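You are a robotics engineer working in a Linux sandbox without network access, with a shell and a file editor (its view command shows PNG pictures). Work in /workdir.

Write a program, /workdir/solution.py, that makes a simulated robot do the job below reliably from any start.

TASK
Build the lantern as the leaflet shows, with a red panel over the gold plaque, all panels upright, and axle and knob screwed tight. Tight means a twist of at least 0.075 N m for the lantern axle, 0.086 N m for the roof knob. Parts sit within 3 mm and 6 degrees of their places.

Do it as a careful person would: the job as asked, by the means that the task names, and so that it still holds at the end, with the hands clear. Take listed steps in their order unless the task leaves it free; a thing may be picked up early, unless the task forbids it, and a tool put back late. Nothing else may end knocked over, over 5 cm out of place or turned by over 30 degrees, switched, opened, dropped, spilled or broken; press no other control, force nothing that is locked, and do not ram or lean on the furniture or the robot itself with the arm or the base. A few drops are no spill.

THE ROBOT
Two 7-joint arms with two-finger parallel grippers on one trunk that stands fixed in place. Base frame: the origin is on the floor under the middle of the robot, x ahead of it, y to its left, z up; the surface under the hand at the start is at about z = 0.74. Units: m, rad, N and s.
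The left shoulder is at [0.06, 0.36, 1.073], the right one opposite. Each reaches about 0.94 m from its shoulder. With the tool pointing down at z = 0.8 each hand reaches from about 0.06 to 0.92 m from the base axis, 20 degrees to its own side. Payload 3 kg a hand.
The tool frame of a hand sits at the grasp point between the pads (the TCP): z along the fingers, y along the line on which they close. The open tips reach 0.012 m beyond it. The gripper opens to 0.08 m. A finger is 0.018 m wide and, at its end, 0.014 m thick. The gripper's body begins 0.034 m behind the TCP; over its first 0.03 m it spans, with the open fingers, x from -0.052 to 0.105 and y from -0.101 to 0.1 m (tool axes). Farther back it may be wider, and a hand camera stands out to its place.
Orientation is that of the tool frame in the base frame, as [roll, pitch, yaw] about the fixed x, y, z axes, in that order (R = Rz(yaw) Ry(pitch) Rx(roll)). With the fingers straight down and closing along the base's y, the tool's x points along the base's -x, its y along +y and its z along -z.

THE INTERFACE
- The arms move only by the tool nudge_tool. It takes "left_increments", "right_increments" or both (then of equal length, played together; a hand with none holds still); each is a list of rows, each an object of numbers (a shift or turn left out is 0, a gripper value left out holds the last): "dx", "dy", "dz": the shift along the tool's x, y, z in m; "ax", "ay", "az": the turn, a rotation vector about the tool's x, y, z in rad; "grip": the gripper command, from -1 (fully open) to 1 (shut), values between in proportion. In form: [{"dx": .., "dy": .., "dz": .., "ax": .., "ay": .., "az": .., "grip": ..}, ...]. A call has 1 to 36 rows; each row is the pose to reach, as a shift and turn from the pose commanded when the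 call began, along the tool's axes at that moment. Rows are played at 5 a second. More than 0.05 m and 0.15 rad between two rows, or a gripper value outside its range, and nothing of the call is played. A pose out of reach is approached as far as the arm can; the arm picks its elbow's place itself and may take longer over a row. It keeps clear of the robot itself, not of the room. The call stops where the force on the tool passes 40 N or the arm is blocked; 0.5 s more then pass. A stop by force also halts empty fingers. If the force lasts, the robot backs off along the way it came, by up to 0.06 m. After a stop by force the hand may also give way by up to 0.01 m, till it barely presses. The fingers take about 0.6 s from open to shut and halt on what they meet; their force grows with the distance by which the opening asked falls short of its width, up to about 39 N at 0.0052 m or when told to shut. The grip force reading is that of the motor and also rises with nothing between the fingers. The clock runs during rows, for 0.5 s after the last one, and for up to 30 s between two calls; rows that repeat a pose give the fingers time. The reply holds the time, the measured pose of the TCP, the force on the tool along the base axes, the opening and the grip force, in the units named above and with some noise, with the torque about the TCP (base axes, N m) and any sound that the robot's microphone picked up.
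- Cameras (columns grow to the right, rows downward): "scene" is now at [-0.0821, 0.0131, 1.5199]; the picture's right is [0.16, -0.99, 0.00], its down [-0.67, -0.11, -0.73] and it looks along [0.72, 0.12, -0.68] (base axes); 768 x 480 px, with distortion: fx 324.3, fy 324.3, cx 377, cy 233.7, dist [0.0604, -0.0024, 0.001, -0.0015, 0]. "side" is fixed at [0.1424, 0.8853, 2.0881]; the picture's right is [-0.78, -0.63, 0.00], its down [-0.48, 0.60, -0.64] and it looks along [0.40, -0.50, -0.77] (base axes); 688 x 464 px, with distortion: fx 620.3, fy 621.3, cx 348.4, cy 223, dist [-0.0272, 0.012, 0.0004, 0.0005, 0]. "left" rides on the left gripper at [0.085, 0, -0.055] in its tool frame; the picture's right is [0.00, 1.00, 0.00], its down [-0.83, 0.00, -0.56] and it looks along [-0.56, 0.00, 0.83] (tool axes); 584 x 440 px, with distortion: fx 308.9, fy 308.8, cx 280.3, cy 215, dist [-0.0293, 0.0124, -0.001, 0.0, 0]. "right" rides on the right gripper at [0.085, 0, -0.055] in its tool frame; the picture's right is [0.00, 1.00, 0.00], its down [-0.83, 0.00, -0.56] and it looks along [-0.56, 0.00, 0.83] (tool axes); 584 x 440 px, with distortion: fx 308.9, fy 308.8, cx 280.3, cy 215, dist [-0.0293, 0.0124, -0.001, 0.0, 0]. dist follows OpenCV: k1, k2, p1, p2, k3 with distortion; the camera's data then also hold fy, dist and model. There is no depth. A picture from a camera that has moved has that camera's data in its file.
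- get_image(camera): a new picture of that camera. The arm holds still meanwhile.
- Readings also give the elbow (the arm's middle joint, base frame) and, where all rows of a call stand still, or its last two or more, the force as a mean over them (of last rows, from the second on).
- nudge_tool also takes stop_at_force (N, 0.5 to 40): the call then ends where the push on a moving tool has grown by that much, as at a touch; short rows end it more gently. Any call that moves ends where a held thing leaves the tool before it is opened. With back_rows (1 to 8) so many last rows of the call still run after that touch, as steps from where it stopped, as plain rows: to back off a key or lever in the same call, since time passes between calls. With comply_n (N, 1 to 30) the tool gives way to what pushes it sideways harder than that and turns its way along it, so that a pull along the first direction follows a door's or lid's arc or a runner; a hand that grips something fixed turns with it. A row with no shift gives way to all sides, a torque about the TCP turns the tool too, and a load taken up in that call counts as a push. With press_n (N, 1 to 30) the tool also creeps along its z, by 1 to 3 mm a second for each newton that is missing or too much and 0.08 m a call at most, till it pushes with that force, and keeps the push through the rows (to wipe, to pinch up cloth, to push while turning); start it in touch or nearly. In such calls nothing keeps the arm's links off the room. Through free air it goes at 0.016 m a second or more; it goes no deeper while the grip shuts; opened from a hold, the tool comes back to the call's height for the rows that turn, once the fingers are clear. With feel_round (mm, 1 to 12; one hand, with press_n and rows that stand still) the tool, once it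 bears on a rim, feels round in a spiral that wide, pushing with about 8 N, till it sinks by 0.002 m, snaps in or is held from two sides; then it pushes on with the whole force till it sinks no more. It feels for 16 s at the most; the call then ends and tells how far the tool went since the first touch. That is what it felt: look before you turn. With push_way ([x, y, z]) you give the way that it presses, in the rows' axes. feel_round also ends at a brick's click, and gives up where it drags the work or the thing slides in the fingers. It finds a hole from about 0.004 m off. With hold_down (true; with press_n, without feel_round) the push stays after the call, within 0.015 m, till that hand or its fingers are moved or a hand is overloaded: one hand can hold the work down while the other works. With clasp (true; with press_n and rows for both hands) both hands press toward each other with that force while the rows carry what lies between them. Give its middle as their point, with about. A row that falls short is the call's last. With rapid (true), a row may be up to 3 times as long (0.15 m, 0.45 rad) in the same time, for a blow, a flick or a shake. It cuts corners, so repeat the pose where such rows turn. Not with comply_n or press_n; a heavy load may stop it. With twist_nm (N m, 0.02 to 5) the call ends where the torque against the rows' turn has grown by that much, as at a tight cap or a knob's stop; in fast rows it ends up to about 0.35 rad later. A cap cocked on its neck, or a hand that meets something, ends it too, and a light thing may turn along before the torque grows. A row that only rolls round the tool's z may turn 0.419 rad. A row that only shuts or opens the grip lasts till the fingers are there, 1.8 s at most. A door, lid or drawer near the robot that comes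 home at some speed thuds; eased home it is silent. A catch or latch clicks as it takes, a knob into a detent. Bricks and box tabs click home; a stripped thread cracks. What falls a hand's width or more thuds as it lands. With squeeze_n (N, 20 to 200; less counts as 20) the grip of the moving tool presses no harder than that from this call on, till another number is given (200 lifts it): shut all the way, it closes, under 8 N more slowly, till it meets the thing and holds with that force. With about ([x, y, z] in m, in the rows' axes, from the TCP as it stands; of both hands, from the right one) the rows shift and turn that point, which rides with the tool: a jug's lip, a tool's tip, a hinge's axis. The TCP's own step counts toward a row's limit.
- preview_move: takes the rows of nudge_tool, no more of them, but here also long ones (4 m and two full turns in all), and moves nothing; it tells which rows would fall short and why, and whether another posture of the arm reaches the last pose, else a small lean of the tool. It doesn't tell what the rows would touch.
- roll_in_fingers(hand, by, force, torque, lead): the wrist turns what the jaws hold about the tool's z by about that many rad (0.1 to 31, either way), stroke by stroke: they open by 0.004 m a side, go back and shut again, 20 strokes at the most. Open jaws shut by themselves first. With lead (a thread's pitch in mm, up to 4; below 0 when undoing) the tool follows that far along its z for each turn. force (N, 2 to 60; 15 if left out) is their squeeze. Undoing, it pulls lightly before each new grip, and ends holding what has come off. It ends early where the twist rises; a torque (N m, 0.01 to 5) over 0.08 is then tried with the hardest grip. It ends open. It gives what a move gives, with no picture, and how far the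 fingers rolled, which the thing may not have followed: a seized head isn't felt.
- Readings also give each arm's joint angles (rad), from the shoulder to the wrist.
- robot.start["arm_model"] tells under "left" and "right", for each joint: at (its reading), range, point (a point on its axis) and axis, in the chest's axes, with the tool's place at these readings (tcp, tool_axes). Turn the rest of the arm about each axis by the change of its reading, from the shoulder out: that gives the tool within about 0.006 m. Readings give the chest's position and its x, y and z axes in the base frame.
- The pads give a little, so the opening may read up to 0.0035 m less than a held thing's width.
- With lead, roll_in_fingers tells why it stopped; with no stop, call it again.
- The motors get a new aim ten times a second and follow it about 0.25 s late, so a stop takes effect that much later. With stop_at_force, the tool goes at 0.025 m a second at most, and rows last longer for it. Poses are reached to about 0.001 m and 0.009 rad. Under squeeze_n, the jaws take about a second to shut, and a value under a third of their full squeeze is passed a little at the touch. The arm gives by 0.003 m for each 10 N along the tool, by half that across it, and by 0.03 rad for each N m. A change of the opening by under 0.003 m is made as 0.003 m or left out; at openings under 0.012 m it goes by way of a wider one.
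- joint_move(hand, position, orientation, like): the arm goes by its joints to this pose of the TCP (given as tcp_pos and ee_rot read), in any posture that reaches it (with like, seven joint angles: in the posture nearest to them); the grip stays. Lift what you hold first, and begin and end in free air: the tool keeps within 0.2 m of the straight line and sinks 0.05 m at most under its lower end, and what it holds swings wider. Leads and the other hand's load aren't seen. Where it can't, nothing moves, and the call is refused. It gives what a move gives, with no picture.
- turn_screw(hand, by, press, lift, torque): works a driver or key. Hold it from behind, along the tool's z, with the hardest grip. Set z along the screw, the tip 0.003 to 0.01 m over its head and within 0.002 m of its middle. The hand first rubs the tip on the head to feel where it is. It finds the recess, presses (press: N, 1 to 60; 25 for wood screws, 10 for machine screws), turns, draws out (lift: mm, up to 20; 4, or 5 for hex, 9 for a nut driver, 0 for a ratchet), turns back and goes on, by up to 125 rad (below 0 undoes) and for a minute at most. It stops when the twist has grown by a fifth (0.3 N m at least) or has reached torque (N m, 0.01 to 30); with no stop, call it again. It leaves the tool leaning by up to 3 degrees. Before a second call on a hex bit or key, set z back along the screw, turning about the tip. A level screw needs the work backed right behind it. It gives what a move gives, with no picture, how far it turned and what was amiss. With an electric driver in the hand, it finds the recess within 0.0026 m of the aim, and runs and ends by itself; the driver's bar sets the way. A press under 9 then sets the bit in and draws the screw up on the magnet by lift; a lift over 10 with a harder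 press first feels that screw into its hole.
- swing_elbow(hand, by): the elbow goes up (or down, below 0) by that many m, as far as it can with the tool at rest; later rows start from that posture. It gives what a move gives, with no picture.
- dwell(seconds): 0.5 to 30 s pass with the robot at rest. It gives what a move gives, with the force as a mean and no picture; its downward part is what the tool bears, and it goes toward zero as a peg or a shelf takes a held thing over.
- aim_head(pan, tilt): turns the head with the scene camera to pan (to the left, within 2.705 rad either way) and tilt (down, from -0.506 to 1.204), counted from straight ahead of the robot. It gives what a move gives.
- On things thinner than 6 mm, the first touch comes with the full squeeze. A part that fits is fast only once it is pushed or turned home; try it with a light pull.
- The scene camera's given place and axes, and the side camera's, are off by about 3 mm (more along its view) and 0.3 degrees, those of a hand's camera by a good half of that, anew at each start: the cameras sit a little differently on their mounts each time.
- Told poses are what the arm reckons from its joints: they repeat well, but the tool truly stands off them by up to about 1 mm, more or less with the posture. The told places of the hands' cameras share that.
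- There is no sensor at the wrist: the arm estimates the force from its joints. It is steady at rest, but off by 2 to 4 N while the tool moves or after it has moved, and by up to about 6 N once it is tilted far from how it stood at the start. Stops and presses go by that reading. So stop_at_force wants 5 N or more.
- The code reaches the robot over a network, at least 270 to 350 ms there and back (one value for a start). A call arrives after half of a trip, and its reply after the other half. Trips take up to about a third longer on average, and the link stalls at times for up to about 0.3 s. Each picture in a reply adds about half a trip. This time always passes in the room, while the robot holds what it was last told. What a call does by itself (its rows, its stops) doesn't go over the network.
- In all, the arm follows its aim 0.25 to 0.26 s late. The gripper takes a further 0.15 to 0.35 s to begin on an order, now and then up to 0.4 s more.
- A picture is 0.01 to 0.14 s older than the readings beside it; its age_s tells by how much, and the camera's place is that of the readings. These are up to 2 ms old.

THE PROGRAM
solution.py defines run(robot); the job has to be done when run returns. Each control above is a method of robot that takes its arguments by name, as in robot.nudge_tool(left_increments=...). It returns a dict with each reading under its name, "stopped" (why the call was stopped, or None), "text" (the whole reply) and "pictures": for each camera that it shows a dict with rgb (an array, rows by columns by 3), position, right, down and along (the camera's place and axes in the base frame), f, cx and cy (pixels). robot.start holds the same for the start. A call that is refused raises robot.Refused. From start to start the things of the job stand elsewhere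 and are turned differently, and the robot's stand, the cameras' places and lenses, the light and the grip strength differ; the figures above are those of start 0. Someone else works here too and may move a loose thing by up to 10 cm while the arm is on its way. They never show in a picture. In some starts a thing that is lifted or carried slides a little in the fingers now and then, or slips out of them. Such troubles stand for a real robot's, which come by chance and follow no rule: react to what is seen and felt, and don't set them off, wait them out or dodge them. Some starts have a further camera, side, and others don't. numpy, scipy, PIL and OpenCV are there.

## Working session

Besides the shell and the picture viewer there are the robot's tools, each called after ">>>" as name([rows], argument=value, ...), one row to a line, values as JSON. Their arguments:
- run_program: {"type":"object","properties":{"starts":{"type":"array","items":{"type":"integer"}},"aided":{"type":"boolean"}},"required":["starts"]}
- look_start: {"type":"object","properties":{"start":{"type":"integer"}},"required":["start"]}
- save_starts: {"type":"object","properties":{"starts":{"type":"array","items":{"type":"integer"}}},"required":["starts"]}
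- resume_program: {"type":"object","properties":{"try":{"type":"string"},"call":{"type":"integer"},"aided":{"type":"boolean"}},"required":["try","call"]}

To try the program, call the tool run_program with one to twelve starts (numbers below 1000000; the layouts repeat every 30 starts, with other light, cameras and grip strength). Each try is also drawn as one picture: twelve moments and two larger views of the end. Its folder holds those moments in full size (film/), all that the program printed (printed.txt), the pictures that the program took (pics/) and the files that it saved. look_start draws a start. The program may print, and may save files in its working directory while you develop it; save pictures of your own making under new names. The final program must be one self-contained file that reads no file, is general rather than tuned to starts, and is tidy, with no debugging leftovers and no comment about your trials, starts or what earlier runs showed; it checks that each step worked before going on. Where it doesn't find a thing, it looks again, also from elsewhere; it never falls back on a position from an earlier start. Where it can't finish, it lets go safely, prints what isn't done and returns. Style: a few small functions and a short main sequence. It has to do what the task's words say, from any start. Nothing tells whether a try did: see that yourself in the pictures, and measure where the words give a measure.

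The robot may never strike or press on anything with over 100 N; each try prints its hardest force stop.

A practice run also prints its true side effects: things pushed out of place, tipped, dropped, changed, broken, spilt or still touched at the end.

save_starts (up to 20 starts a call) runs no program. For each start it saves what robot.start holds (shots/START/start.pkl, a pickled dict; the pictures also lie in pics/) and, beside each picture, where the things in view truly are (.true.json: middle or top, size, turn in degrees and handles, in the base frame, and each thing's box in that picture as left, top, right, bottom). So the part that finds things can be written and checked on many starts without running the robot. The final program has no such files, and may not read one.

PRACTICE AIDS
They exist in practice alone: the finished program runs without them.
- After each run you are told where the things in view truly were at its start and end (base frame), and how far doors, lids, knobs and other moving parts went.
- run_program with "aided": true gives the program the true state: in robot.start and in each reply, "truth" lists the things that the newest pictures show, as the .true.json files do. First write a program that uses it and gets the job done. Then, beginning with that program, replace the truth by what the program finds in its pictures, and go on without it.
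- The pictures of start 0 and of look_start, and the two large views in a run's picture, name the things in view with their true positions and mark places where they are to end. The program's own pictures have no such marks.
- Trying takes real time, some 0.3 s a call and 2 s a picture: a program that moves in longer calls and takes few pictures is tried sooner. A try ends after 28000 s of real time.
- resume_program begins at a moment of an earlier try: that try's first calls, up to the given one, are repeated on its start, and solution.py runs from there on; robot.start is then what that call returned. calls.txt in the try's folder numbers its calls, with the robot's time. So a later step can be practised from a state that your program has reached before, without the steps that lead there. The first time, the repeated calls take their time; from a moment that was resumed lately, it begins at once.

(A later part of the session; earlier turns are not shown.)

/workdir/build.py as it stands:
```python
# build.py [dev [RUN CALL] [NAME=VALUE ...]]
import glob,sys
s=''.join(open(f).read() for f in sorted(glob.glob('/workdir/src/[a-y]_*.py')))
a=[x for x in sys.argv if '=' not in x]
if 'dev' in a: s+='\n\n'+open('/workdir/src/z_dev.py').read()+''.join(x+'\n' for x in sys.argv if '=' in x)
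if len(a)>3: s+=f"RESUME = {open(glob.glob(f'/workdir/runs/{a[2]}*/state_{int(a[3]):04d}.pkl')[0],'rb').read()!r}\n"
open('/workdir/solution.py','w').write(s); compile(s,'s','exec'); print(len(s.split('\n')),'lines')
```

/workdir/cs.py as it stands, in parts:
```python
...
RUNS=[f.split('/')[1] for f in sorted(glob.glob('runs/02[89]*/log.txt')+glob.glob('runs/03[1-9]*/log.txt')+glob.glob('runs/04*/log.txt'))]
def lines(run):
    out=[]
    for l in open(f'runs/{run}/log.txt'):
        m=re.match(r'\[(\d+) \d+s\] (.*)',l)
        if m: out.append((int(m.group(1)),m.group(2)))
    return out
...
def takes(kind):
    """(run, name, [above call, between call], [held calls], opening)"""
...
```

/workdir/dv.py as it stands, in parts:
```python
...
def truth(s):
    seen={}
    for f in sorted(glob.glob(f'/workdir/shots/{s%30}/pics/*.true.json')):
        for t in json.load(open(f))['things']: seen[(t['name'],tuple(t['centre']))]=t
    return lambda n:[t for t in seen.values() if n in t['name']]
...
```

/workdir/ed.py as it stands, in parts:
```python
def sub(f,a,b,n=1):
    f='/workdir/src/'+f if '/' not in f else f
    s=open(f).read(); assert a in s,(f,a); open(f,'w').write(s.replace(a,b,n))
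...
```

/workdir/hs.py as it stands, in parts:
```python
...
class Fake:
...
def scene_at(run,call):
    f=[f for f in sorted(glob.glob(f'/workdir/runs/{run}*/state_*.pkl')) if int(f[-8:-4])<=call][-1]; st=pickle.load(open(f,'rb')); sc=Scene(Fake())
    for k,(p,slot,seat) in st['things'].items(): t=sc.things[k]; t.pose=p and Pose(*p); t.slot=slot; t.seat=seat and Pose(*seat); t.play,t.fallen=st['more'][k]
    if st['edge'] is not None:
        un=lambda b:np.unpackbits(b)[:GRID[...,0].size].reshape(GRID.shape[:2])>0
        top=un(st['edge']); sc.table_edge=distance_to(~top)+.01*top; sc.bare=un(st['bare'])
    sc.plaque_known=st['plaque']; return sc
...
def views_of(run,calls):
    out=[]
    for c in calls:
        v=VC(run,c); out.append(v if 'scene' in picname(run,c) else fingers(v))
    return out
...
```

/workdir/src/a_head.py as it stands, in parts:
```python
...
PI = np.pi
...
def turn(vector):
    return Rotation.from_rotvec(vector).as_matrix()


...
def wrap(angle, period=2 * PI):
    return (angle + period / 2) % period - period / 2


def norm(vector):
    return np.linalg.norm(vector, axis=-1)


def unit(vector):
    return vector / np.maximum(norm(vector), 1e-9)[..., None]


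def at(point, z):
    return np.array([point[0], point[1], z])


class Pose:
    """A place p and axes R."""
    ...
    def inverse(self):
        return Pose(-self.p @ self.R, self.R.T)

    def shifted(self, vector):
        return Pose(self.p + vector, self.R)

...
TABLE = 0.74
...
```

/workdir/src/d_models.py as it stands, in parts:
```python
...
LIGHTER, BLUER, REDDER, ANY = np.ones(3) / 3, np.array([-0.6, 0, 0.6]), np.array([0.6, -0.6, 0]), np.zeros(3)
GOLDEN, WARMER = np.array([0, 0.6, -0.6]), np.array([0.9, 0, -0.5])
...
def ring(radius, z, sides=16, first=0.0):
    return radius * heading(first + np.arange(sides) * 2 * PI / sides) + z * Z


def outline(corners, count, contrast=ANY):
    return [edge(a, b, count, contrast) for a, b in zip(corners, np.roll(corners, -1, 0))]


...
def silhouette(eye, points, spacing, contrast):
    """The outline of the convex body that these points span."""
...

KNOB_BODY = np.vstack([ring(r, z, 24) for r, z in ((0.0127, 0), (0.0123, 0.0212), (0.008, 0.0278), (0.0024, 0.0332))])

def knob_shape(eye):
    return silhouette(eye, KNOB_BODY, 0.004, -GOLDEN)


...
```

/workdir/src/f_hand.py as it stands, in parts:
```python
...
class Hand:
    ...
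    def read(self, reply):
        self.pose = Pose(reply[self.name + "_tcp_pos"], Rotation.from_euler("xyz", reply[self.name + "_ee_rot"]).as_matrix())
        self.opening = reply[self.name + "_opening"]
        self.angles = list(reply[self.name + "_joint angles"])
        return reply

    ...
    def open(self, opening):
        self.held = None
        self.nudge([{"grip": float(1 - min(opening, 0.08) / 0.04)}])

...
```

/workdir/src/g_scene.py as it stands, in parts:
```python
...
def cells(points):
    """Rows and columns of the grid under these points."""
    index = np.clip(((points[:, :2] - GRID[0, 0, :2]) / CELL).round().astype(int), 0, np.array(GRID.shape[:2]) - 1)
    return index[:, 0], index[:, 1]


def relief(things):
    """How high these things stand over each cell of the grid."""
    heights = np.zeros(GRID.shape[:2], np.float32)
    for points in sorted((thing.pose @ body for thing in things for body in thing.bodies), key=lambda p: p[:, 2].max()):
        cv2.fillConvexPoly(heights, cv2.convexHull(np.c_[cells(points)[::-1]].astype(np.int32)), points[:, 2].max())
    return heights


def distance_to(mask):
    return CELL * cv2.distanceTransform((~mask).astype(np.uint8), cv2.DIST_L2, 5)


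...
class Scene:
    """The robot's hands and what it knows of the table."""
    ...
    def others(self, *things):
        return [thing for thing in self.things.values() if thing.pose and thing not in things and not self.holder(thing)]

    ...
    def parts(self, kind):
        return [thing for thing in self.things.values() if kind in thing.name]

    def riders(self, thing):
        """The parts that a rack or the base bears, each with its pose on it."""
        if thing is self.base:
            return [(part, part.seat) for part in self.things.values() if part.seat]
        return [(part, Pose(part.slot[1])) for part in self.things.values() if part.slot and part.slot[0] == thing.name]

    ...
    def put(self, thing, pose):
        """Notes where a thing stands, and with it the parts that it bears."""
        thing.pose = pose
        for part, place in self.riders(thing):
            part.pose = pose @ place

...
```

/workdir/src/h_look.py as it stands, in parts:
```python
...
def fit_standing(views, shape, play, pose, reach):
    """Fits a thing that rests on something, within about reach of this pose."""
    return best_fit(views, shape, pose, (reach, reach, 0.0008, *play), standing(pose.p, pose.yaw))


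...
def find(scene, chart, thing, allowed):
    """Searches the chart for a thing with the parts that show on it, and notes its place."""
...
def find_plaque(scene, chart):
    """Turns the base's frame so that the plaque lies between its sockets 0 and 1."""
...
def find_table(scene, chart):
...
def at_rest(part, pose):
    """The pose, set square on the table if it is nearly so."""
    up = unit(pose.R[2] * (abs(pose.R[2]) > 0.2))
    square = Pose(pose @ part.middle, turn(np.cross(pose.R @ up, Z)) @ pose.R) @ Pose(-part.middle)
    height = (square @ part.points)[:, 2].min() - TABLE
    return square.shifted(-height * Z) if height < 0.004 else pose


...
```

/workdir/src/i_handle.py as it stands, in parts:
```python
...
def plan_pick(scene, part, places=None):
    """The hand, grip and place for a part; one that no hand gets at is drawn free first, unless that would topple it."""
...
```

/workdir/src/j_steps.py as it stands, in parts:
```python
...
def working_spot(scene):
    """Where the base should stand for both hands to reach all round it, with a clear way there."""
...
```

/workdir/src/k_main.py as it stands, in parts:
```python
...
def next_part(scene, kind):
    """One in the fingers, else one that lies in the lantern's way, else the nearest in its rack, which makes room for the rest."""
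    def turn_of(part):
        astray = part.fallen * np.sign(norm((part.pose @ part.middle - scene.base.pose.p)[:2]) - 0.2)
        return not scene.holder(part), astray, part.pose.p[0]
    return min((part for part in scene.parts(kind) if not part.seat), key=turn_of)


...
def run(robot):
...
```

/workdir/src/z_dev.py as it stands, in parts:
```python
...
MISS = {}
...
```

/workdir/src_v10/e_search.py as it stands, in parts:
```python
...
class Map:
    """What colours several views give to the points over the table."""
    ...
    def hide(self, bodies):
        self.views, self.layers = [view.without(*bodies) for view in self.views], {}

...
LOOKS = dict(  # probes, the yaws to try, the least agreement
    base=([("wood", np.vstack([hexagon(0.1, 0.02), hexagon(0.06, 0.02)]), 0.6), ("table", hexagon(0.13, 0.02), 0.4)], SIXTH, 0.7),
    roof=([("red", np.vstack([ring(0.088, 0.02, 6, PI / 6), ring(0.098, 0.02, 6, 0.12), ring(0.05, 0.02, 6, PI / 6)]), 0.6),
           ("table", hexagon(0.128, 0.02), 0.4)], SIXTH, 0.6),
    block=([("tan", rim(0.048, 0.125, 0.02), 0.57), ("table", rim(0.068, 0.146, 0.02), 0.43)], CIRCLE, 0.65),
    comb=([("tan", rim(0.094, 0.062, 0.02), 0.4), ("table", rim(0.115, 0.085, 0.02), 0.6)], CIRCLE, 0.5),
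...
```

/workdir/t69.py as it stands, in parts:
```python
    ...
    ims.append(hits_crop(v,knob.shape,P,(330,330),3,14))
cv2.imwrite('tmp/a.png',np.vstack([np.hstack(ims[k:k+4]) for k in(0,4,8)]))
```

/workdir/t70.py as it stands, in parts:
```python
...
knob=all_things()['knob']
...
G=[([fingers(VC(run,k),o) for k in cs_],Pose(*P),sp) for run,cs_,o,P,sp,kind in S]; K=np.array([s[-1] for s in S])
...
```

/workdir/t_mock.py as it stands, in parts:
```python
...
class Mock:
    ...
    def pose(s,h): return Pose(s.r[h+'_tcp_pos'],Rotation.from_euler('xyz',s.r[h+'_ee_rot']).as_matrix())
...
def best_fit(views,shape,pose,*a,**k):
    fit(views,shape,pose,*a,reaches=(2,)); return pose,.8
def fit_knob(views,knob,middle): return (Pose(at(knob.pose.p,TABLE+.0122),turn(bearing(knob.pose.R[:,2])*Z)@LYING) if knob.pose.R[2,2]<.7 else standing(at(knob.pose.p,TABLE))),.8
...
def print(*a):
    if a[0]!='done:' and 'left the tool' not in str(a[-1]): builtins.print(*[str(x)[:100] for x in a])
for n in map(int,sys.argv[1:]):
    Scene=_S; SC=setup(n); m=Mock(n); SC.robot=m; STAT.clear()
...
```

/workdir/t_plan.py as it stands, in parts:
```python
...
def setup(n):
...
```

```bash
cd /workdir && timeout 280 python -u t_mock.py 0.5 1 2>&1 | tail -30
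```

```text
  drop axle [0.63 0.07 0.74]
trouble: the axle has slipped out of the fingers
/workdir/src/f_hand.py:111: UserWarning: Gimbal lock detected. Setting third angle to zero since it is not possible to uniquely determine all angles.
  stopped = self.nudge(rows, **options)
/workdir/src/f_hand.py:174: UserWarning: Gimbal lock detected. Setting third angle to zero since it is not possible to uniquely determine all angles.
  self.nudge([{"grip": float(1 - min(opening, 0.08) / 0.04)}])
  drop axle [0.71 0.13 0.74]
trouble: the axle has slipped out of the fingers
  drop post 2 [0.51 0.21 0.74]
trouble: the post 2 has slipped out of the fingers
  drop post 5 [0.87 0.09 0.74]
trouble: the post 5 has slipped out of the fingers
  drop post 4 [ 0.81 -0.07  0.74]
trouble: the post 4 has slipped out of the fingers
trouble: no hand gets at the post 2
trouble: no hand gets at the post 2
trouble: no hand gets at the post 2
trouble: no hand gets at the post 2
trouble: no hand gets at the post 2
trouble: no hand gets at the post 2
Stopped: no success in 8 tries. Not done: post in socket 4, post in socket 5, post in socket 6, red panel on side 1, red panel on side 3, red 
1 calls 259 pics 105 sim time 844 cpu 41 drops 5 drags 1
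```

```bash
cd /workdir && cat > t71.py <<'E'
from t70 import *
from multiprocessing import Pool
BODY=np.vstack([ring(r,z,24) for r,z in((.0127,0),(.0128,.0178),(.0113,.0237),(.0031,.0321))])
SH=dict(gold=lambda eye:silhouette(eye,BODY,.004,-GOLDEN),any=lambda eye:silhouette(eye,BODY,.004,ANY),both=lambda eye:silhouette(eye,BODY,.004,ANY)+silhouette(eye,BODY,.004,-GOLDEN))
def one(i):
    vs,P,sp=G[i]; out={}; dice=np.random.default_rng(i)
    ref,_=best_fit(vs,SH['any'],P,sp); d=dice.normal(0,.002,3)*(1,1,0); far=dice.normal(0,1,3)*(1,1,0); far=unit(far)*.04
    for n,sh in SH.items():
        knob.shape=sh
        if K[i] in('lying','stand'):
            Q,s=fit_standing(vs,sh,knob.play,P.shifted(d),.004); mid=P@(.014*Z)
            F,fs=fit_knob(vs,knob,mid+d); ang=np.arccos(np.clip(F.R[:,2]@P.R[:,2],-1,1)); false=fit_standing(vs,sh,knob.play,P.shifted(far),.004)[1]
            out[n]=(s,*((Q@knob.middle-ref@knob.middle)@vs[0].tool.R*1e3)[:2],ang,false)
        else:
            Q,s=best_fit(vs[:1],sh,ref.shifted(d/3),(.002,.002,.0005,.003,.003,0)); out[n]=(s,*((Q.p-ref.p)@vs[0].tool.R*1e3)[:2],0,0)
    return out
R=Pool(2).map(one,range(len(G)))
for kind in('lying','stand','held','seat'):
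    for n in SH:
        A=np.array([r[n] for r,k in zip(R,K) if k==kind]); print(kind,len(A),n.ljust(5),'share',np.percentile(A[:,0],(0,10,50)).round(2),'dx',A[:,1].mean().round(2),A[:,1].std().round(2),'dy',A[:,2].mean().round(2),A[:,2].std().round(2),'wrong way',(A[:,3]>.4).sum(),'ang',np.percentile(A[:,3],(50,80)).round(2),'false',np.percentile(A[:,4],(50,90,100)).round(2))
E
timeout 570 python t71.py
```

```text
lying 51 gold  share [0.35 0.45 0.65] dx -0.26 0.64 dy 0.04 0.21 wrong way 2 ang [0.04 0.09] false [0.   0.02 0.08]
lying 51 any   share [0.42 0.69 0.88] dx 0.2 0.57 dy 0.0 0.09 wrong way 3 ang [0.04 0.11] false [0.07 0.24 0.31]
lying 51 both  share [0.58 0.62 0.75] dx -0.01 0.66 dy 0.0 0.16 wrong way 1 ang [0.03 0.09] false [0.04 0.12 0.16]
stand 8 gold  share [0.47 0.49 0.66] dx -0.07 0.32 dy -0.01 0.07 wrong way 0 ang [0. 0.] false [0. 0. 0.]
stand 8 any   share [0.62 0.67 0.86] dx -0.06 0.29 dy -0.02 0.05 wrong way 1 ang [0. 0.] false [0.04 0.11 0.17]
stand 8 both  share [0.57 0.58 0.76] dx -0.04 0.27 dy -0.01 0.05 wrong way 0 ang [0. 0.] false [0.02 0.06 0.09]
held 5 gold  share [0.71 0.73 0.78] dx 0.08 0.11 dy 0.07 0.2 wrong way 0 ang [0. 0.] false [0. 0. 0.]
held 5 any   share [0.78 0.78 0.82] dx 0.11 0.12 dy -0.02 0.06 wrong way 0 ang [0. 0.] false [0. 0. 0.]
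held 5 both  share [0.75 0.76 0.79] dx 0.18 0.08 dy -0.01 0.03 wrong way 0 ang [0. 0.] false [0. 0. 0.]
seat 15 gold  share [0.41 0.44 0.54] dx 1.0 0.55 dy 0.06 0.17 wrong way 0 ang [0. 0.] false [0. 0. 0.]
seat 15 any   share [0.67 0.73 0.81] dx 0.07 0.25 dy 0.01 0.08 wrong way 0 ang [0. 0.] false [0. 0. 0.]
seat 15 both  share [0.54 0.58 0.64] dx 0.56 0.67 dy 0.07 0.17 wrong way 0 ang [0. 0.] false [0. 0. 0.]
```

```bash
cd /workdir && python - <<'E'
from ed import *
sub('src/d_models.py','((0.0127, 0), (0.0123, 0.0212), (0.008, 0.0278), (0.0024, 0.0332))','((0.0127, 0), (0.0128, 0.0178), (0.0113, 0.0237), (0.0031, 0.0321))')
sub('src/d_models.py','''    return silhouette(eye, KNOB_BODY, 0.004, -GOLDEN)
''','''    """Its rim mirrors what is behind it, so the gold fades short of the outline."""
    return silhouette(eye, KNOB_BODY, 0.004, -GOLDEN) + silhouette(eye, KNOB_BODY, 0.004, ANY)
''')
E
cat ed.py; grep -n "0.0122" src/*.py; cat t27.py | head -40; cat t31.py; cat t_plan.py | head -40
```

```text
def sub(f,a,b,n=1):
    f='/workdir/src/'+f if '/' not in f else f
    s=open(f).read(); assert a in s,(f,a); open(f,'w').write(s.replace(a,b,n))
def cut(f,a,b,new):
    f='/workdir/src/'+f if '/' not in f else f
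    s=open(f).read(); i=s.index(a); j=s.index(b,i) if b else len(s); open(f,'w').write(s[:i]+new+s[j:])
src/h_look.py:15:    poses = [standing(at(middle, TABLE))] + [Pose(at(middle - 0.014 * heading(a), TABLE + 0.0122), turn(a * Z) @ LYING) for a in ROUND]
from t20 import *
class H: pass
old=axle_shape
def seq(x):
    run,c,(z,n),dz,pv=x; h=H(); h.held=all_things()['axle']; h.hold=Pose((0,0,0),turn(pv*Y))@Grip((0,0,.168+dz),down(0),0).inverse()
    h.held.shape=(lambda e:old(e)+[arc(.00375,z,n,LIGHTER,bearing(e)-1,bearing(e)+1)]) if n else old
    v=VC(run,c); h.pose=v.tool; see_held(h,v); return h.hold.p[0]*1e3,(h.hold.p[2]-.168)*1e3
if __name__=='__main__':
    from multiprocessing import Pool
    C=list(cases('axle')); V_=[(.041,0),(.041,8),(.041,14),(.043,14),(.039,14)]; P=((0,0),(.004,0),(-.004,0),(0,.03),(0,-.03))
    R=np.array(Pool(4).map(seq,[(r,c,k,dz,pv) for r,c in C for k in V_ for dz,pv in P])).reshape(len(C),len(V_),len(P),2)
    for (r,c),a in zip(C,R): print(r[9:],c,*['| %.1f±%.1f z %.1f±%.1f'%(b[0,0],b[:,0].std(),b[0,1],b[:,1].std()) for b in a])
    print(R.std(2).mean(0).round(2))
from hs import *
import re,os
def cases():
    for run in sorted(os.listdir('runs')):
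        if run<'028' or not os.path.exists(f'runs/{run}/log.txt'): continue
        pics=[];cur=None;seen=set()
        for l in open(f'runs/{run}/log.txt'):
            m=re.match(r'\[(\d+) \d+s\] (.*)',l)
            if not m: continue
            c,t=int(m.group(1)),m.group(2).strip()
            if t.startswith('pic'): pics.append((c,t.split()[1]))
            if t.startswith('> locate'):
                cur=None
                if pics[-1][1]=='scene' and all(p[1]!='scene' for p in pics[-7:-1]): cur=dict(run=run,c=c,part=t[9:],far=[p[0] for p in pics[-7:-1]],n=len(pics))
            if cur and (t.startswith('located') or "can't be found" in t):
                cur['at']=np.array([float(x) for x in re.findall(r'-?[\d.]+',t)[:3]]) if t[0]=='l' else None
                cur['close']=[p[0] for p in pics[cur['n']:]]
                key=(cur['part'],None if cur['at'] is None else tuple(cur['at'].round(2)))
                if key not in seen: seen.add(key); yield cur
                cur=None
def scene_for(x):
    run,c=x['run'],x['c']; sc=scene_at(run,c); views=views_of(run,x['far']); chart=Map(views+[VC(run,c)]); find_table(sc,chart); part=sc.things[x['part']]; part.fallen=True; found=[]
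    for thing in map(sc.things.get,LOOKS):
        if thing.seat or thing.fallen: continue
        if find(sc,chart,thing,(sc.table_edge>0)&(relief(found)==0)) or thing.pose: found.append(thing)
    return sc,views,part
def old(sc,views,part):
    clues=[clues_to(sc,v,part) for v in views]
    votes=sum(sample(clue.clip(0),view.project(GRID+(TABLE+0.02)*Z)) for view,clue in zip(views,clues))
    votes=cv2.blur(votes,(3,3))*(sc.table_edge>0)
    return hunt(views,clues,part,GRID[votes>=0.4*votes.max()])
def one(x):
    try:
        sc,views,part=scene_for(x); a=old(sc,views,part)@part.middle; P=far_guess(sc,views,part); b=P@part.middle
        return f"{x['run']} {x['c']} {x['part']:14} was {None if x['at'] is None else x['at'].round(3)} old {a.round(3)} new {b.round(3)} {P.R[:,2].round(2)} "+('' if x['at'] is None else '%.0f %.0f'%(1e3*norm(a-x['at']),1e3*norm(b-x['at'])))
    except Exception as e: return f"{x['run']} {x['c']} {e!r}"
if __name__=='__main__':
    from multiprocessing import Pool
    C=list(cases()); print(len(C))
    for r in Pool(2).imap(one,C): print(r,flush=True)
exec(open('t_search.py').read().split("if __name__")[0])
class Fake:
    def __init__(s,n): s.start=pickle.load(open(f'shots/{n}/start.pkl','rb'))
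def setup(n):
    sc=Scene(Fake(n)); ch=Map(views_start(n)); find_table(sc,ch); T=truth(n); th=sc.things
    tp=lambda t:standing(at(t['centre'],TABLE),np.radians(t['yaw']))
    b=tp(T('base')[0]); sc.put(sc.base,Pose(b@(0,.004,0),b.R)); th['roof'].pose=tp(T('lantern roof')[0])
    y=np.radians(T('post')[0]['yaw']); sc.put(th['block'],standing(at(np.mean([t['centre'] for t in T('post')],0)-.0325*heading(y+PI/2),TABLE),y))
    sc.put(th['comb'],standing(at(np.mean([t['centre'] for t in T('silk')],0),TABLE),np.radians(T('silk')[0]['yaw'])))
    for k in('drum','leaflet','lamp','knob'):
        allowed=(sc.table_edge>0)&(relief(sc.others())==0)
        if k in('drum','lamp') and T(k): th[k].pose=tp(T(k)[0]); continue
        P,score=ch.search(*LOOKS[k][:2],allowed); th[k].pose=P
        if score<LOOKS[k][2]: print(n,'weak',k,round(score,2),P.p)
    th['knob'].pose=Pose(th['knob'].pose.p+.0122*Z,turn(n*Z)@LYING)
    return sc
def P(sc,part,places,grips=None):
    try: h,g,p=sc.plan(part,places,grips)
    except Trouble: return f' {part.name}:FAIL',None
    r=Room(sc.others(part)); w=part.width+.018; c=max(r.cost(h,part.pose@g,w),r.cost(h,p@g,w)); lean=np.arccos(-(part.pose@g).R[2,2].clip(-1,1))
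    return (f' {part.name}:{h.name[0]}{c:.0f}'+(f'/{lean:.1f}' if lean>.05 else '') if c>LIM or lean>.05 else ''),p
LIM=4
ims=[]
for n in (map(int,sys.argv[1:]) if sys.argv[1:] else range(30)):
    t=time.time(); sc=setup(n); th=sc.things; here=sc.base.pose.p; goal=working_spot(sc); line=f'{n} move {norm((goal-here)[:2]):.2f} reach {max(norm((goal-h.shoulder)[:2]) for h in sc.hands):.3f}'
    def pic():
        im=np.dstack([(sc.table_edge>0)*90+sc.bare*60]*3).astype(np.uint8); h=relief(sc.others()); im[h>0]=np.c_[(h[h>0]-.74)*1200,255-(h[h>0]-.74)*1200,0*h[h>0]+80].clip(0,255); return im
    im0=pic()
    if norm((goal-here)[:2])>.015:
        off=distance_to_way(here,goal)
        for k in('drum','lamp','knob'):
            part=th[k]
            if off[cells(part.pose.p[None])]<.155:
                l,p=P(sc,part,same_way_up(part,free_spots(sc,part,off>.19)),top_grips(part)); line+=' park '+k[0]+l
                if p: part.pose=p
        sc.put(sc.base,Pose(goal,sc.base.pose.R))
    im=pic(); im[im0[...,2]==80]//=2; im[(im0[...,2]==80)]+=np.uint8([0,0,120]); ims.append(cv2.putText(im[20:200,30:-30][::-1,::-1].copy(),str(n),(3,18),0,.6,(255,255,255),2))
    def do(part,seats,final=None):
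        global line
        l,p=P(sc,part,[sc.base.pose@s for s in seats]); line+=l; seat=sc.base.pose.inverse()@p if p else seats[0]
```

```bash
cd /workdir && sed -i 's/TABLE + 0.0122)/TABLE + 0.0125)/' src/h_look.py && cat > t72.py <<'E'
# replay of the first survey
from cs import *
import dv
def one(run):
    L=lines(run); end=next((c for c,l in L if 'PRINT done: finding the parts' in l),None)
    if end is None: return run+' none'
    pics=[c for c,l in L if l.startswith('pic') and c<=end]; ref=scene_at(run,end); sc=Scene(Fake())
    sc_p=[c for c,l in L if l=='pic scene' and c<=end]; vs=views_of(run,[c for c in pics if c not in sc_p[:-1]])
    chart=Map(vs); find_table(sc,chart); found=[]; out=run[4:]; sh=[]
    _fs,_fk=fit_standing,fit_knob
    dv.fit_standing=lambda *a:(lambda r:(sh.append(r[1]),r)[1])(_fs(*a)); dv.fit_knob=lambda *a:(lambda r:(sh.append(r[1]),r)[1])(_fk(*a))
    for thing in map(sc.things.get,LOOKS):
        if thing.name=='drum': chart.hide([part.pose@body for bearer in found for part,_ in sc.riders(bearer) for body in part.bodies])
        ok=find(sc,chart,thing,(sc.table_edge>0)&(relief(found)==0))
        if not ok: out+=f' {thing.name}:MISS'; continue
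        found.append(thing); R=ref.things[thing.name].pose
        if thing.shape: out+=f' {thing.name[:4]} {1e3*norm(thing.pose@thing.middle-R@thing.middle):4.1f}/{sh[-1]:.2f}'+(f'/{np.arccos(np.clip(thing.pose.R[:,2]@R.R[:,2],-1,1)):.1f}' if thing.name=='knob' else '')
    find_plaque(sc,chart); dv.fit_standing,dv.fit_knob=_fs,_fk
    return out+f' plaque {sc.plaque_known and round(wrap(sc.base.pose.yaw-ref.base.pose.yaw),3)}'
if __name__=='__main__':
    from multiprocessing import Pool
    for r in Pool(2).imap(one,RUNS): print(r,flush=True)
E
timeout 570 python t72.py
```

```text
start102 base  0.8/0.83 roof  0.6/0.66 bloc  1.0/0.62 comb  1.9/0.56 drum  1.2/0.36 lamp  0.6/0.82 knob 496.8/0.93/1.6 plaque -0.002
start76 base  0.1/0.72 roof  0.7/0.52 bloc  1.2/0.61 comb  1.3/0.41 drum  2.2/0.40 lamp  0.5/0.63 knob  2.6/0.94/0.1 plaque 0.002
start79 base  0.7/0.88 roof  0.5/0.69 bloc  2.2/0.50 comb  2.1/0.66 drum  0.6/0.48 lamp  0.5/0.80 knob  2.5/0.99/0.0 plaque -0.0
start90 base  0.3/0.83 roof  1.4/0.65 bloc  0.5/0.83 comb  2.7/0.54 drum  0.3/0.42 lamp  0.2/0.89 knob  5.8/1.00/1.6 plaque -0.0
start106 base  1.5/0.86 roof  0.8/0.73 bloc  0.2/0.64 comb  1.2/0.40 drum  0.3/0.51 lamp  0.3/0.86 knob  2.3/0.96/0.0 plaque -0.001
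start109 base  1.5/0.73 roof  0.1/0.52 bloc  2.0/0.49 comb  2.1/0.66 drum  0.5/0.43 lamp  0.7/0.80 knob  3.0/0.95/0.0 plaque 0.005
start120 base  2.2/0.66 roof  0.9/0.70 bloc  1.5/0.70 comb  2.0/0.52 drum  0.8/0.41 lamp  0.2/0.84 knob  5.1/0.74/1.6 plaque 0.008
start132 base  0.9/0.72 roof  0.4/0.79 bloc  0.8/0.62 comb  1.8/0.62 drum  0.6/0.37 lamp  0.3/0.84 knob  2.5/0.74/0.1 plaque -0.0
start107 base  1.3/0.93 roof  0.6/0.69 bloc  0.9/0.74 comb  2.4/0.67 drum  1.5/0.43 lamp  1.3/0.81 knob  3.1/0.93/0.1 plaque 0.001
start117 base  1.5/0.79 roof  1.0/0.59 bloc  1.2/0.74 comb  2.1/0.58 drum  0.4/0.48 lamp  0.6/0.83 knob  3.0/0.95/0.0 plaque -0.008
start91 base  1.3/0.56 roof  0.6/0.53 bloc  1.1/0.61 comb  2.5/0.60 drum  0.9/0.35 lamp  1.7/0.81 knob  1.2/0.65/0.1 plaque 0.0
start98 base  1.0/0.67 roof  1.1/0.59 bloc  1.1/0.62 comb  1.4/0.63 drum  0.4/0.35 lamp  0.3/0.78 knob  4.7/0.52/0.1 plaque 0.005
start139 base  0.6/0.85 roof  1.2/0.54 bloc  1.8/0.51 comb  2.0/0.65 drum  0.7/0.44 lamp  0.9/0.79 knob  3.2/0.94/0.0 plaque 0.0
start150 base  1.0/0.66 roof  1.4/0.65 bloc  1.3/0.84 comb  2.1/0.57 drum  0.4/0.43 lamp  0.5/0.91 knob  5.7/0.87/1.6 plaque -0.001
start152 base  1.0/0.58 roof  0.7/0.54 bloc  0.8/0.54 comb  0.5/0.68 drum  0.5/0.39 lamp  0.9/0.82 knob  2.3/0.68/0.2 plaque 0.001
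start162 base  0.1/0.79 roof  1.0/0.67 bloc  0.6/0.61 comb  1.5/0.64 drum  0.4/0.32 lamp  0.3/0.78 knob  2.4/0.75/0.1 plaque 0.002
start183 base  0.9/0.76 roof  0.6/0.85 bloc  1.0/0.78 comb  2.1/0.57 drum  2.1/0.28 lamp  0.7/0.74 knob  3.0/0.87/0.1 plaque -0.001
start185 base  0.6/0.60 roof  0.5/0.71 bloc  1.5/0.76 comb  1.2/0.53 drum  0.7/0.42 lamp  1.3/0.60 knob  3.5/0.72/0.0 plaque 0.002
start189 base  0.9/0.94 roof  0.0/0.75 bloc  1.8/0.74 comb  2.2/0.60 drum  0.8/0.41 lamp  0.8/0.83 knob  3.0/0.94/0.0 plaque 0.003
start194 base  0.2/0.91 roof  0.5/0.79 bloc  1.0/0.82 comb  0.9/0.65 drum  1.4/0.38 lamp  0.3/0.85 knob  4.4/0.79/0.1 plaque -0.002
```

```bash
cd /workdir && python - <<'E'
s=open('t72.py').read()
s=s.replace("    find_plaque(sc,chart);","""    n=int(run.split('start')[1]); T=truth(n); out=run[4:]
    for scn,lab in((ref,'old'),(sc,'new')):
        out+=' | '+lab
        for nm,key in(('post','post'),('panel','silk'),('drum','drum'),('lamp','lamp'),('knob','knob'),('roof','lantern roof')):
            tr=np.array([t['centre'] for t in T(key)])
            if not len(tr): continue
            e=[min(norm((tr-p.pose@p.middle)[:,:2])) for p in scn.parts(nm)]; out+=f' {nm[:2]} {1e3*np.median(e):4.1f}'
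        out+=f" up {scn.things['knob'].pose.R[2,2]:.0f}"
    find_plaque(sc,chart);""")
open('t73.py','w').write(s)
E
timeout 570 python t73.py
```

```text
start102 | old po  1.0 pa  4.3 dr  2.1 la  1.5 ro  3.0 up 1 | new po  0.4 pa  4.4 dr  1.6 la  1.0 ro  2.5 up 0 plaque -0.002
start76 | old po  1.2 pa  5.7 dr  2.8 la  1.2 ro  3.1 up 0 | new po  1.3 pa  6.0 dr  0.7 la  0.8 ro  2.4 up 0 plaque 0.002
start79 | old po  1.4 pa  3.2 dr  0.8 la  0.5 ro  0.6 up 0 | new po  2.6 pa  3.9 dr  0.8 la  0.7 ro  1.0 up 0 plaque -0.0
start90 | old po  0.7 pa  3.4 dr  0.5 la  0.6 ro  2.2 up 1 | new po  1.2 pa  4.4 dr  0.7 la  0.6 ro  1.0 up 0 plaque -0.0
start106 | old po  1.7 pa  4.1 dr  1.7 la  0.6 ro  1.5 up 0 | new po  1.7 pa  3.3 dr  1.8 la  0.9 ro  1.7 up 0 plaque -0.001
start109 | old po  1.7 pa  2.0 dr  0.9 la  1.3 ro  1.8 up 0 | new po  3.6 pa  3.2 dr  1.3 la  1.9 ro  1.7 up 0 plaque 0.005
start120 | old po  3.6 pa  8.2 dr  3.2 la  3.4 ro  5.3 up 1 | new po  2.6 pa  6.5 dr  3.8 la  3.2 ro  4.5 up 0 plaque 0.008
start132 | old po  1.2 pa  5.1 dr  1.7 la  2.0 ro  4.7 up 0 | new po  1.6 pa  5.6 dr  2.0 la  2.3 ro  5.0 up 0 plaque -0.0
start107 | old po  1.3 pa  3.5 dr  2.3 la  1.2 ro  1.0 up 0 | new po  1.3 pa  4.3 dr  3.4 la  1.2 ro  1.3 up 0 plaque 0.001
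start117 | old po  0.8 pa  4.2 dr  0.3 la  0.7 ro  2.9 up 0 | new po  0.7 pa  3.5 dr  0.7 la  1.1 ro  2.0 up 0 plaque -0.008
start91 | old po  1.0 pa  5.0 dr  0.8 la  3.1 ro  0.7 up 0 | new po  0.6 pa  4.8 dr  0.8 la  1.5 ro  0.3 up 0 plaque 0.0
start98 | old po  1.5 pa  3.4 dr  1.3 la  0.6 ro  2.2 up 0 | new po  1.8 pa  4.1 dr  1.5 la  0.5 ro  1.5 up 0 plaque 0.005
start139 | old po  0.9 pa  3.0 dr  1.0 la  1.2 ro  1.4 up 0 | new po  2.6 pa  3.2 dr  0.5 la  0.9 ro  0.2 up 0 plaque 0.0
start150 | old po  0.6 pa  4.2 dr  1.1 la  1.3 ro  3.7 up 1 | new po  1.3 pa  3.9 dr  1.0 la  1.3 ro  3.2 up 0 plaque -0.001
start152 | old po  1.5 pa  4.3 dr  3.3 la  2.0 ro  0.8 up 0 | new po  0.9 pa  4.4 dr  2.8 la  1.2 ro  1.4 up 0 plaque 0.001
start162 | old po  0.6 pa  3.6 dr  1.5 la  1.8 ro  3.0 up 0 | new po  1.1 pa  4.8 dr  2.0 la  1.8 ro  2.5 up 0 plaque 0.002
start183 | old po  1.4 pa  3.3 dr  1.8 la  1.4 ro  1.5 up 0 | new po  2.0 pa  3.7 dr  1.6 la  1.6 ro  1.0 up 0 plaque -0.001
start185 | old po  0.7 pa  3.7 dr  0.6 la  0.6 ro  2.7 up 0 | new po  2.1 pa  3.5 dr  1.1 la  1.5 ro  2.6 up 0 plaque 0.002
start189 | old po  1.6 pa  4.0 dr  3.1 la  0.8 ro  0.3 up 0 | new po  1.0 pa  3.9 dr  2.7 la  0.1 ro  0.3 up 0 plaque 0.003
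start194 | old po  0.5 pa  3.5 dr  0.7 la  0.4 ro  0.9 up 0 | new po  1.3 pa  3.9 dr  1.5 la  0.3 ro  0.5 up 0 plaque -0.002
```

```bash
cd /workdir && cat > t74.py <<'E'
from cs import *
E=[]
for run in RUNS:
    n=int(run.split('start')[1]); T=truth(n); sc=scene_at(run,12)
    if not sc.things['comb'].pose: continue
    tr=np.array([t['centre'] for t in T('silk')]); 
    if len(tr)<6: continue
    C=sc.things['comb'].pose; loc=C.inverse()@tr; loc-=loc.mean(0)
    E.append([min(loc,key=lambda q:norm((q-p.slot[1])[:2]))[:2]-p.slot[1][:2] for p in sc.parts('panel')])
E=np.array(E)*1e3; print(E.mean(0).round(1),E.std(0).round(1))
E
python t74.py; cat > t75.py <<'E'
import sys; sys.argv=['x','0.5']
s=open('t_mock.py').read(); i=s.index('for n in map(int,sys.argv[1:])'); exec(s[:i])
_df=draw_free
def draw_free(scene,part):
    try: return _df(scene,part)
    except OutOfReach:
        builtins.print('stuck',part.pose@part.middle,part.pose.R[:,2].round(2),{k:(t.pose.p.round(3),round(t.pose.yaw,2)) for k,t in scene.things.items() if k in('base','block','comb','roof')})
        im=np.dstack([(scene.table_edge>0)*90+scene.bare*60]*3).astype(np.uint8); h=relief(scene.others(part)); im[h>0]=np.c_[(h[h>0]-.74)*1200,255-(h[h>0]-.74)*1200,0*h[h>0]+80].clip(0,255); im[relief([part])>0]=(0,0,255)
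        cv2.imwrite('tmp/a.png',cv2.resize(im[20:200,30:-30][::-1,::-1].copy(),None,fx=3,fy=3,interpolation=0)); raise SystemExit
sys.argv=['x','1']; exec(s[i:])
E
timeout 280 python -u t75.py 2>&1 | tail -8
```

```text
[[-0.1  1. ]
 [-0.   0.8]
 [ 0.2  1. ]
 [-0.2  0.8]
 [ 0.   0.7]
 [ 0.1 -4.3]] [[0.3 0.3]
 [0.3 0.4]
 [0.4 0.4]
 [0.3 0.4]
 [0.2 0.3]
 [0.3 0.5]]
trouble: the axle has slipped out of the fingers
  drop post 2 [0.51 0.21 0.74]
trouble: the post 2 has slipped out of the fingers
  drop post 5 [0.87 0.09 0.74]
trouble: the post 5 has slipped out of the fingers
  drop post 4 [ 0.81 -0.07  0.74]
trouble: the post 4 has slipped out of the fingers
stuck [0.5136 0.2065 0.7517] [ 0.17 -0.99  0.  ] {'base': (array([ 0.604, -0.038,  0.74 ]), np.float64(-3.05)), 'block': (array([0.589, 0.233, 0.74 ]), np.float64(0.1)), 'comb': (array([ 0.691, -0.381,  0.74 ]), np.float64(-1.4)), 'roof': (array([0.903, 0.244, 0.74 ]), np.float64(2.71))}
```

View /workdir/tmp/a.png

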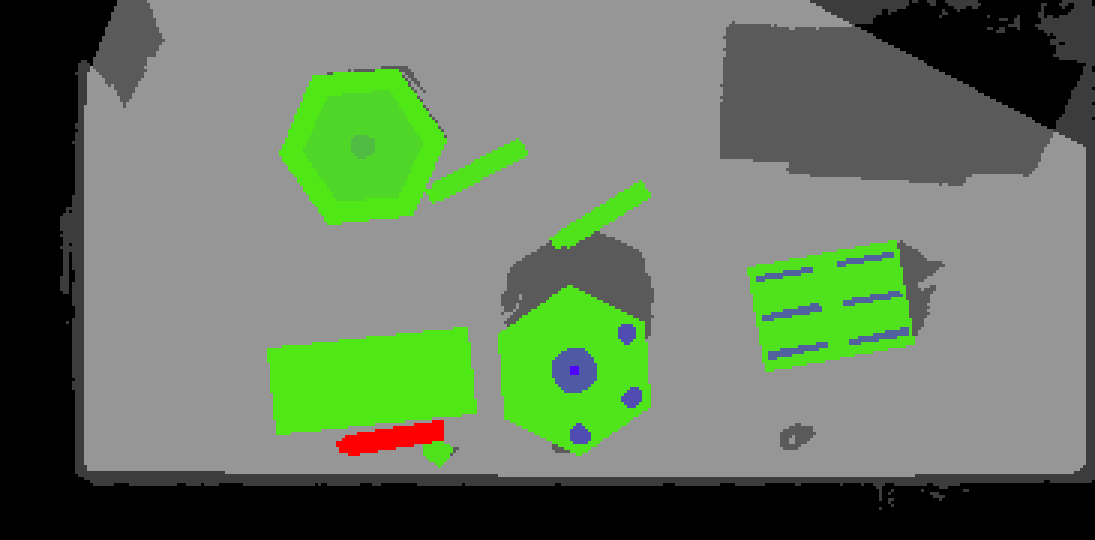

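```bash
cd /workdir && cat > t76.py <<'E'
from cs import *
import collections
D=collections.defaultdict(list)
for t in takes('panel'):
    sc=scene_at(t['run'],t['call']); part=sc.things[t['name']]
    if part.slot and len(t['see'])>1: D[t['name']].append(((t['see'][1][1]['p']-part.pose.p)@sc.things['comb'].pose.R)[:2]*1e3)
for k,v in sorted(D.items()): print(k,len(v),np.median(v,0).round(1),np.std(v,0).round(1))
for t in truth(0)('silk'): print(t)
E
python t76.py; cat > t77.py <<'E'
# how often a dropped part can be got at
import sys; a=sys.argv[1:]; sys.argv=sys.argv[:1]
exec(open('t_plan.py').read().split("def P(")[0])
import collections
N=[0]
def locate(*a): pass
class Stop(Exception): pass
_drag=drag
def drag(scene,thing,points,way):
    def tr(*a): raise Stop
    scene.travel=tr
    try: _drag(scene,thing,points,way)
    except Stop: N[0]+=1; scene.put(thing,thing.pose.shifted(way))
def one(n):
    sc=setup(n); sc.put(sc.base,Pose(working_spot(sc),sc.base.pose.R)); dice=np.random.default_rng(n); out=[]
    for kind in('post','panel','axle','post'):
        part=next_part(sc,kind); home=part.pose; gapm=distance_to(relief(sc.others(part))>0)
        for _ in range(3000):
            mid=at(home.p+dice.normal(0,.07,3),TABLE); R=turn(dice.uniform(0,7)*Z)@turn(PI/2*X)@turn((dice.uniform(0,7) if 'panel' not in part.name else 0)*Z)
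            T=at_rest(part,Pose(mid,R)@Pose(-part.middle)); c=cells(T@part.points)
            if gapm[c].min()>0 and sc.table_edge[c].min()>0: break
        part.pose=T; N[0]=0
        try: plan_pick(sc,part); out.append((kind,N[0]))
        except OutOfReach: out.append((kind,'stuck')); print(n,kind,mid.round(2),N[0],flush=True)
        part.pose=home
    return out
from multiprocessing import Pool
print(sorted(collections.Counter(x for r in Pool(2).map(one,range(30)) for x in r).items(),key=str))
E
time timeout 500 python t77.py
```

```text
red panel 1 13 [-2.   0.9] [ 1.5 13.4]
red panel 2 10 [-2.2  1.8] [1.6 0.9]
red panel 3 11 [-1.4  1.9] [1.6 1.2]
yellow panel 1 9 [-2.  -0.2] [1.4 1. ]
yellow panel 2 9 [-1.9 -0.6] [2.5 2.4]
yellow panel 3 7 [-0.9  0.3] [1.5 1.8]
{'name': 'red silk panel', 'centre': [0.67, -0.136, 0.809], 'size': [0.075, 0.005, 0.123], 'yaw': -101.0, 'tilt': 2, 'foot_top_z': [0.748, 0.871], 'box': [423, 182, 447, 225]}
{'name': 'yellow silk panel', 'centre': [0.65, -0.244, 0.809], 'size': [0.075, 0.005, 0.123], 'yaw': -101.0, 'tilt': 2, 'foot_top_z': [0.748, 0.871], 'box': [451, 164, 474, 205]}
{'name': 'red silk panel', 'centre': [0.721, -0.146, 0.809], 'size': [0.075, 0.005, 0.123], 'yaw': -101.0, 'tilt': 2, 'foot_top_z': [0.748, 0.871], 'box': [410, 172, 433, 214]}
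{'name': 'yellow silk panel', 'centre': [0.701, -0.254, 0.809], 'size': [0.075, 0.005, 0.123], 'yaw': -101.0, 'tilt': 2, 'foot_top_z': [0.748, 0.871], 'box': [438, 154, 461, 189]}
{'name': 'red silk panel', 'centre': [0.772, -0.155, 0.809], 'size': [0.075, 0.005, 0.123], 'yaw': -101.0, 'tilt': 2, 'foot_top_z': [0.748, 0.871], 'box': [397, 162, 420, 204]}
{'name': 'yellow silk panel', 'centre': [0.747, -0.263, 0.809], 'size': [0.075, 0.005, 0.123], 'yaw': -101.0, 'tilt': 2, 'foot_top_z': [0.748, 0.871], 'box': [427, 146, 450, 181]}
4 panel [ 0.66 -0.16  0.74] 0
4 axle [0.59 0.15 0.74] 0
8 axle [0.84 0.1  0.74] 0
11 axle [0.56 0.21 0.74] 0
17 post [0.51 0.11 0.74] 0
21 panel [ 0.55 -0.18  0.74] 0
28 panel [ 0.8  -0.24  0.74] 0
[(('axle', 'stuck'), 3), (('axle', 0), 11), (('axle', 1), 16), (('panel', 'stuck'), 3), (('panel', 0), 18), (('panel', 1), 9), (('post', 'stuck'), 1), (('post', 0), 36), (('post', 1), 20), (('post', 2), 3)]
real	1m8.453s
user	2m11.423s
sys	0m1.106s
```

```bash
cd /workdir && python - <<'E'
s=open('t77.py').read()
s=s.replace("print(n,kind,mid.round(2),N[0],flush=True)","""print(n,kind,mid.round(2),N[0],flush=True); im=np.dstack([(sc.table_edge>0)*90]*3).astype(np.uint8); h=relief(sc.others(part)); im[h>0]=np.c_[(h[h>0]-.74)*1200,255-(h[h>0]-.74)*1200,0*h[h>0]+80].clip(0,255); im[relief([part])>0]=(0,0,255); i,j=cells(mid[None]); im=np.pad(im,((60,60),(60,60),(0,0)))[i[0]+10:i[0]+110,j[0]+10:j[0]+110]; cv2.imwrite(f'tmp/stuck_{n}_{kind}.png',cv2.resize(im[::-1,::-1].copy(),None,fx=3,fy=3,interpolation=0))""").replace("range(30))","map(int,a) if a else range(30))")
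s+='''
ims=[cv2.imread(f) for f in sorted(glob.glob('tmp/stuck_*.png'))]; ims+=[ims[0]*0]*(-len(ims)%4); cv2.imwrite('tmp/a.png',np.vstack([np.hstack(ims[k:k+4]) for k in range(0,len(ims),4)]))
'''
open('t77.py','w').write(s)
E
rm -f tmp/stuck_*; timeout 500 python t77.py 4 8 11 17 21 28; ls tmp/stuck*
```

```text
4 panel [ 0.66 -0.16  0.74] 0
8 axle [0.84 0.1  0.74] 0
4 axle [0.59 0.15 0.74] 0
11 axle [0.56 0.21 0.74] 0
17 post [0.51 0.11 0.74] 0
21 panel [ 0.55 -0.18  0.74] 0
28 panel [ 0.8  -0.24  0.74] 0
[(('axle', 'stuck'), 3), (('axle', 0), 1), (('axle', 1), 2), (('panel', 'stuck'), 3), (('panel', 0), 1), (('panel', 1), 2), (('post', 'stuck'), 1), (('post', 0), 8), (('post', 1), 2), (('post', 2), 1)]
tmp/stuck_11_axle.png
tmp/stuck_17_post.png
tmp/stuck_21_panel.png
tmp/stuck_28_panel.png
tmp/stuck_4_axle.png
tmp/stuck_4_panel.png
tmp/stuck_8_axle.png
```

View /workdir/tmp/a.png

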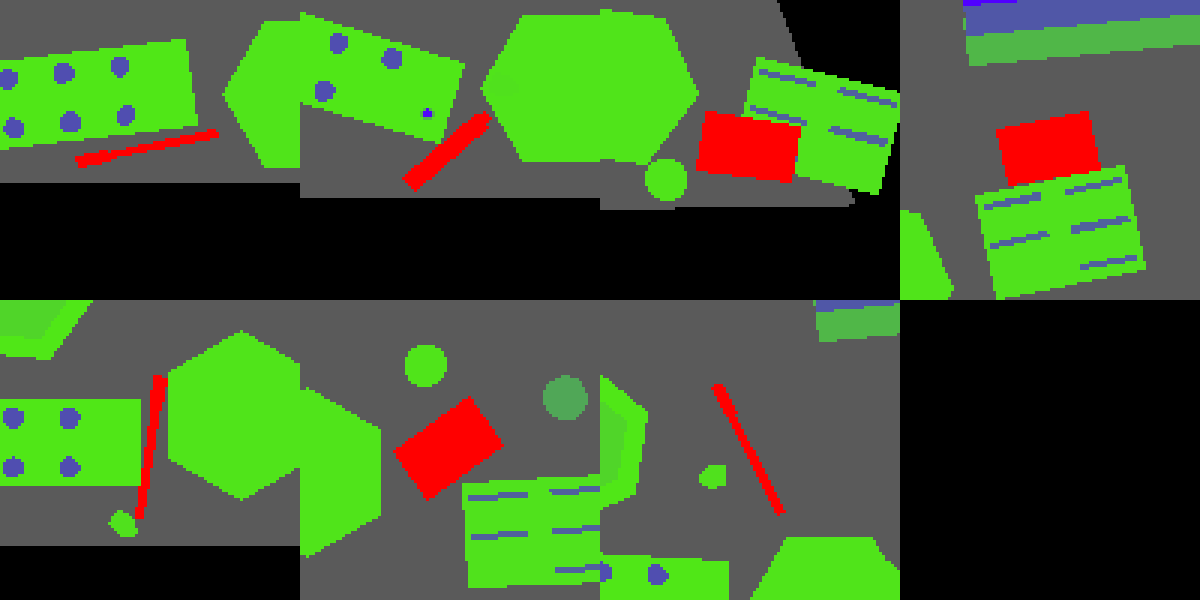

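```bash
cd /workdir && timeout 200 python -u t_mock.py 0 6 2>&1 | tail -5; python build.py dev; cp -r src src_v11
```

```text
6 calls 230 pics 108 sim time 812 cpu 27 drops 0 drags 1
1785 lines
```

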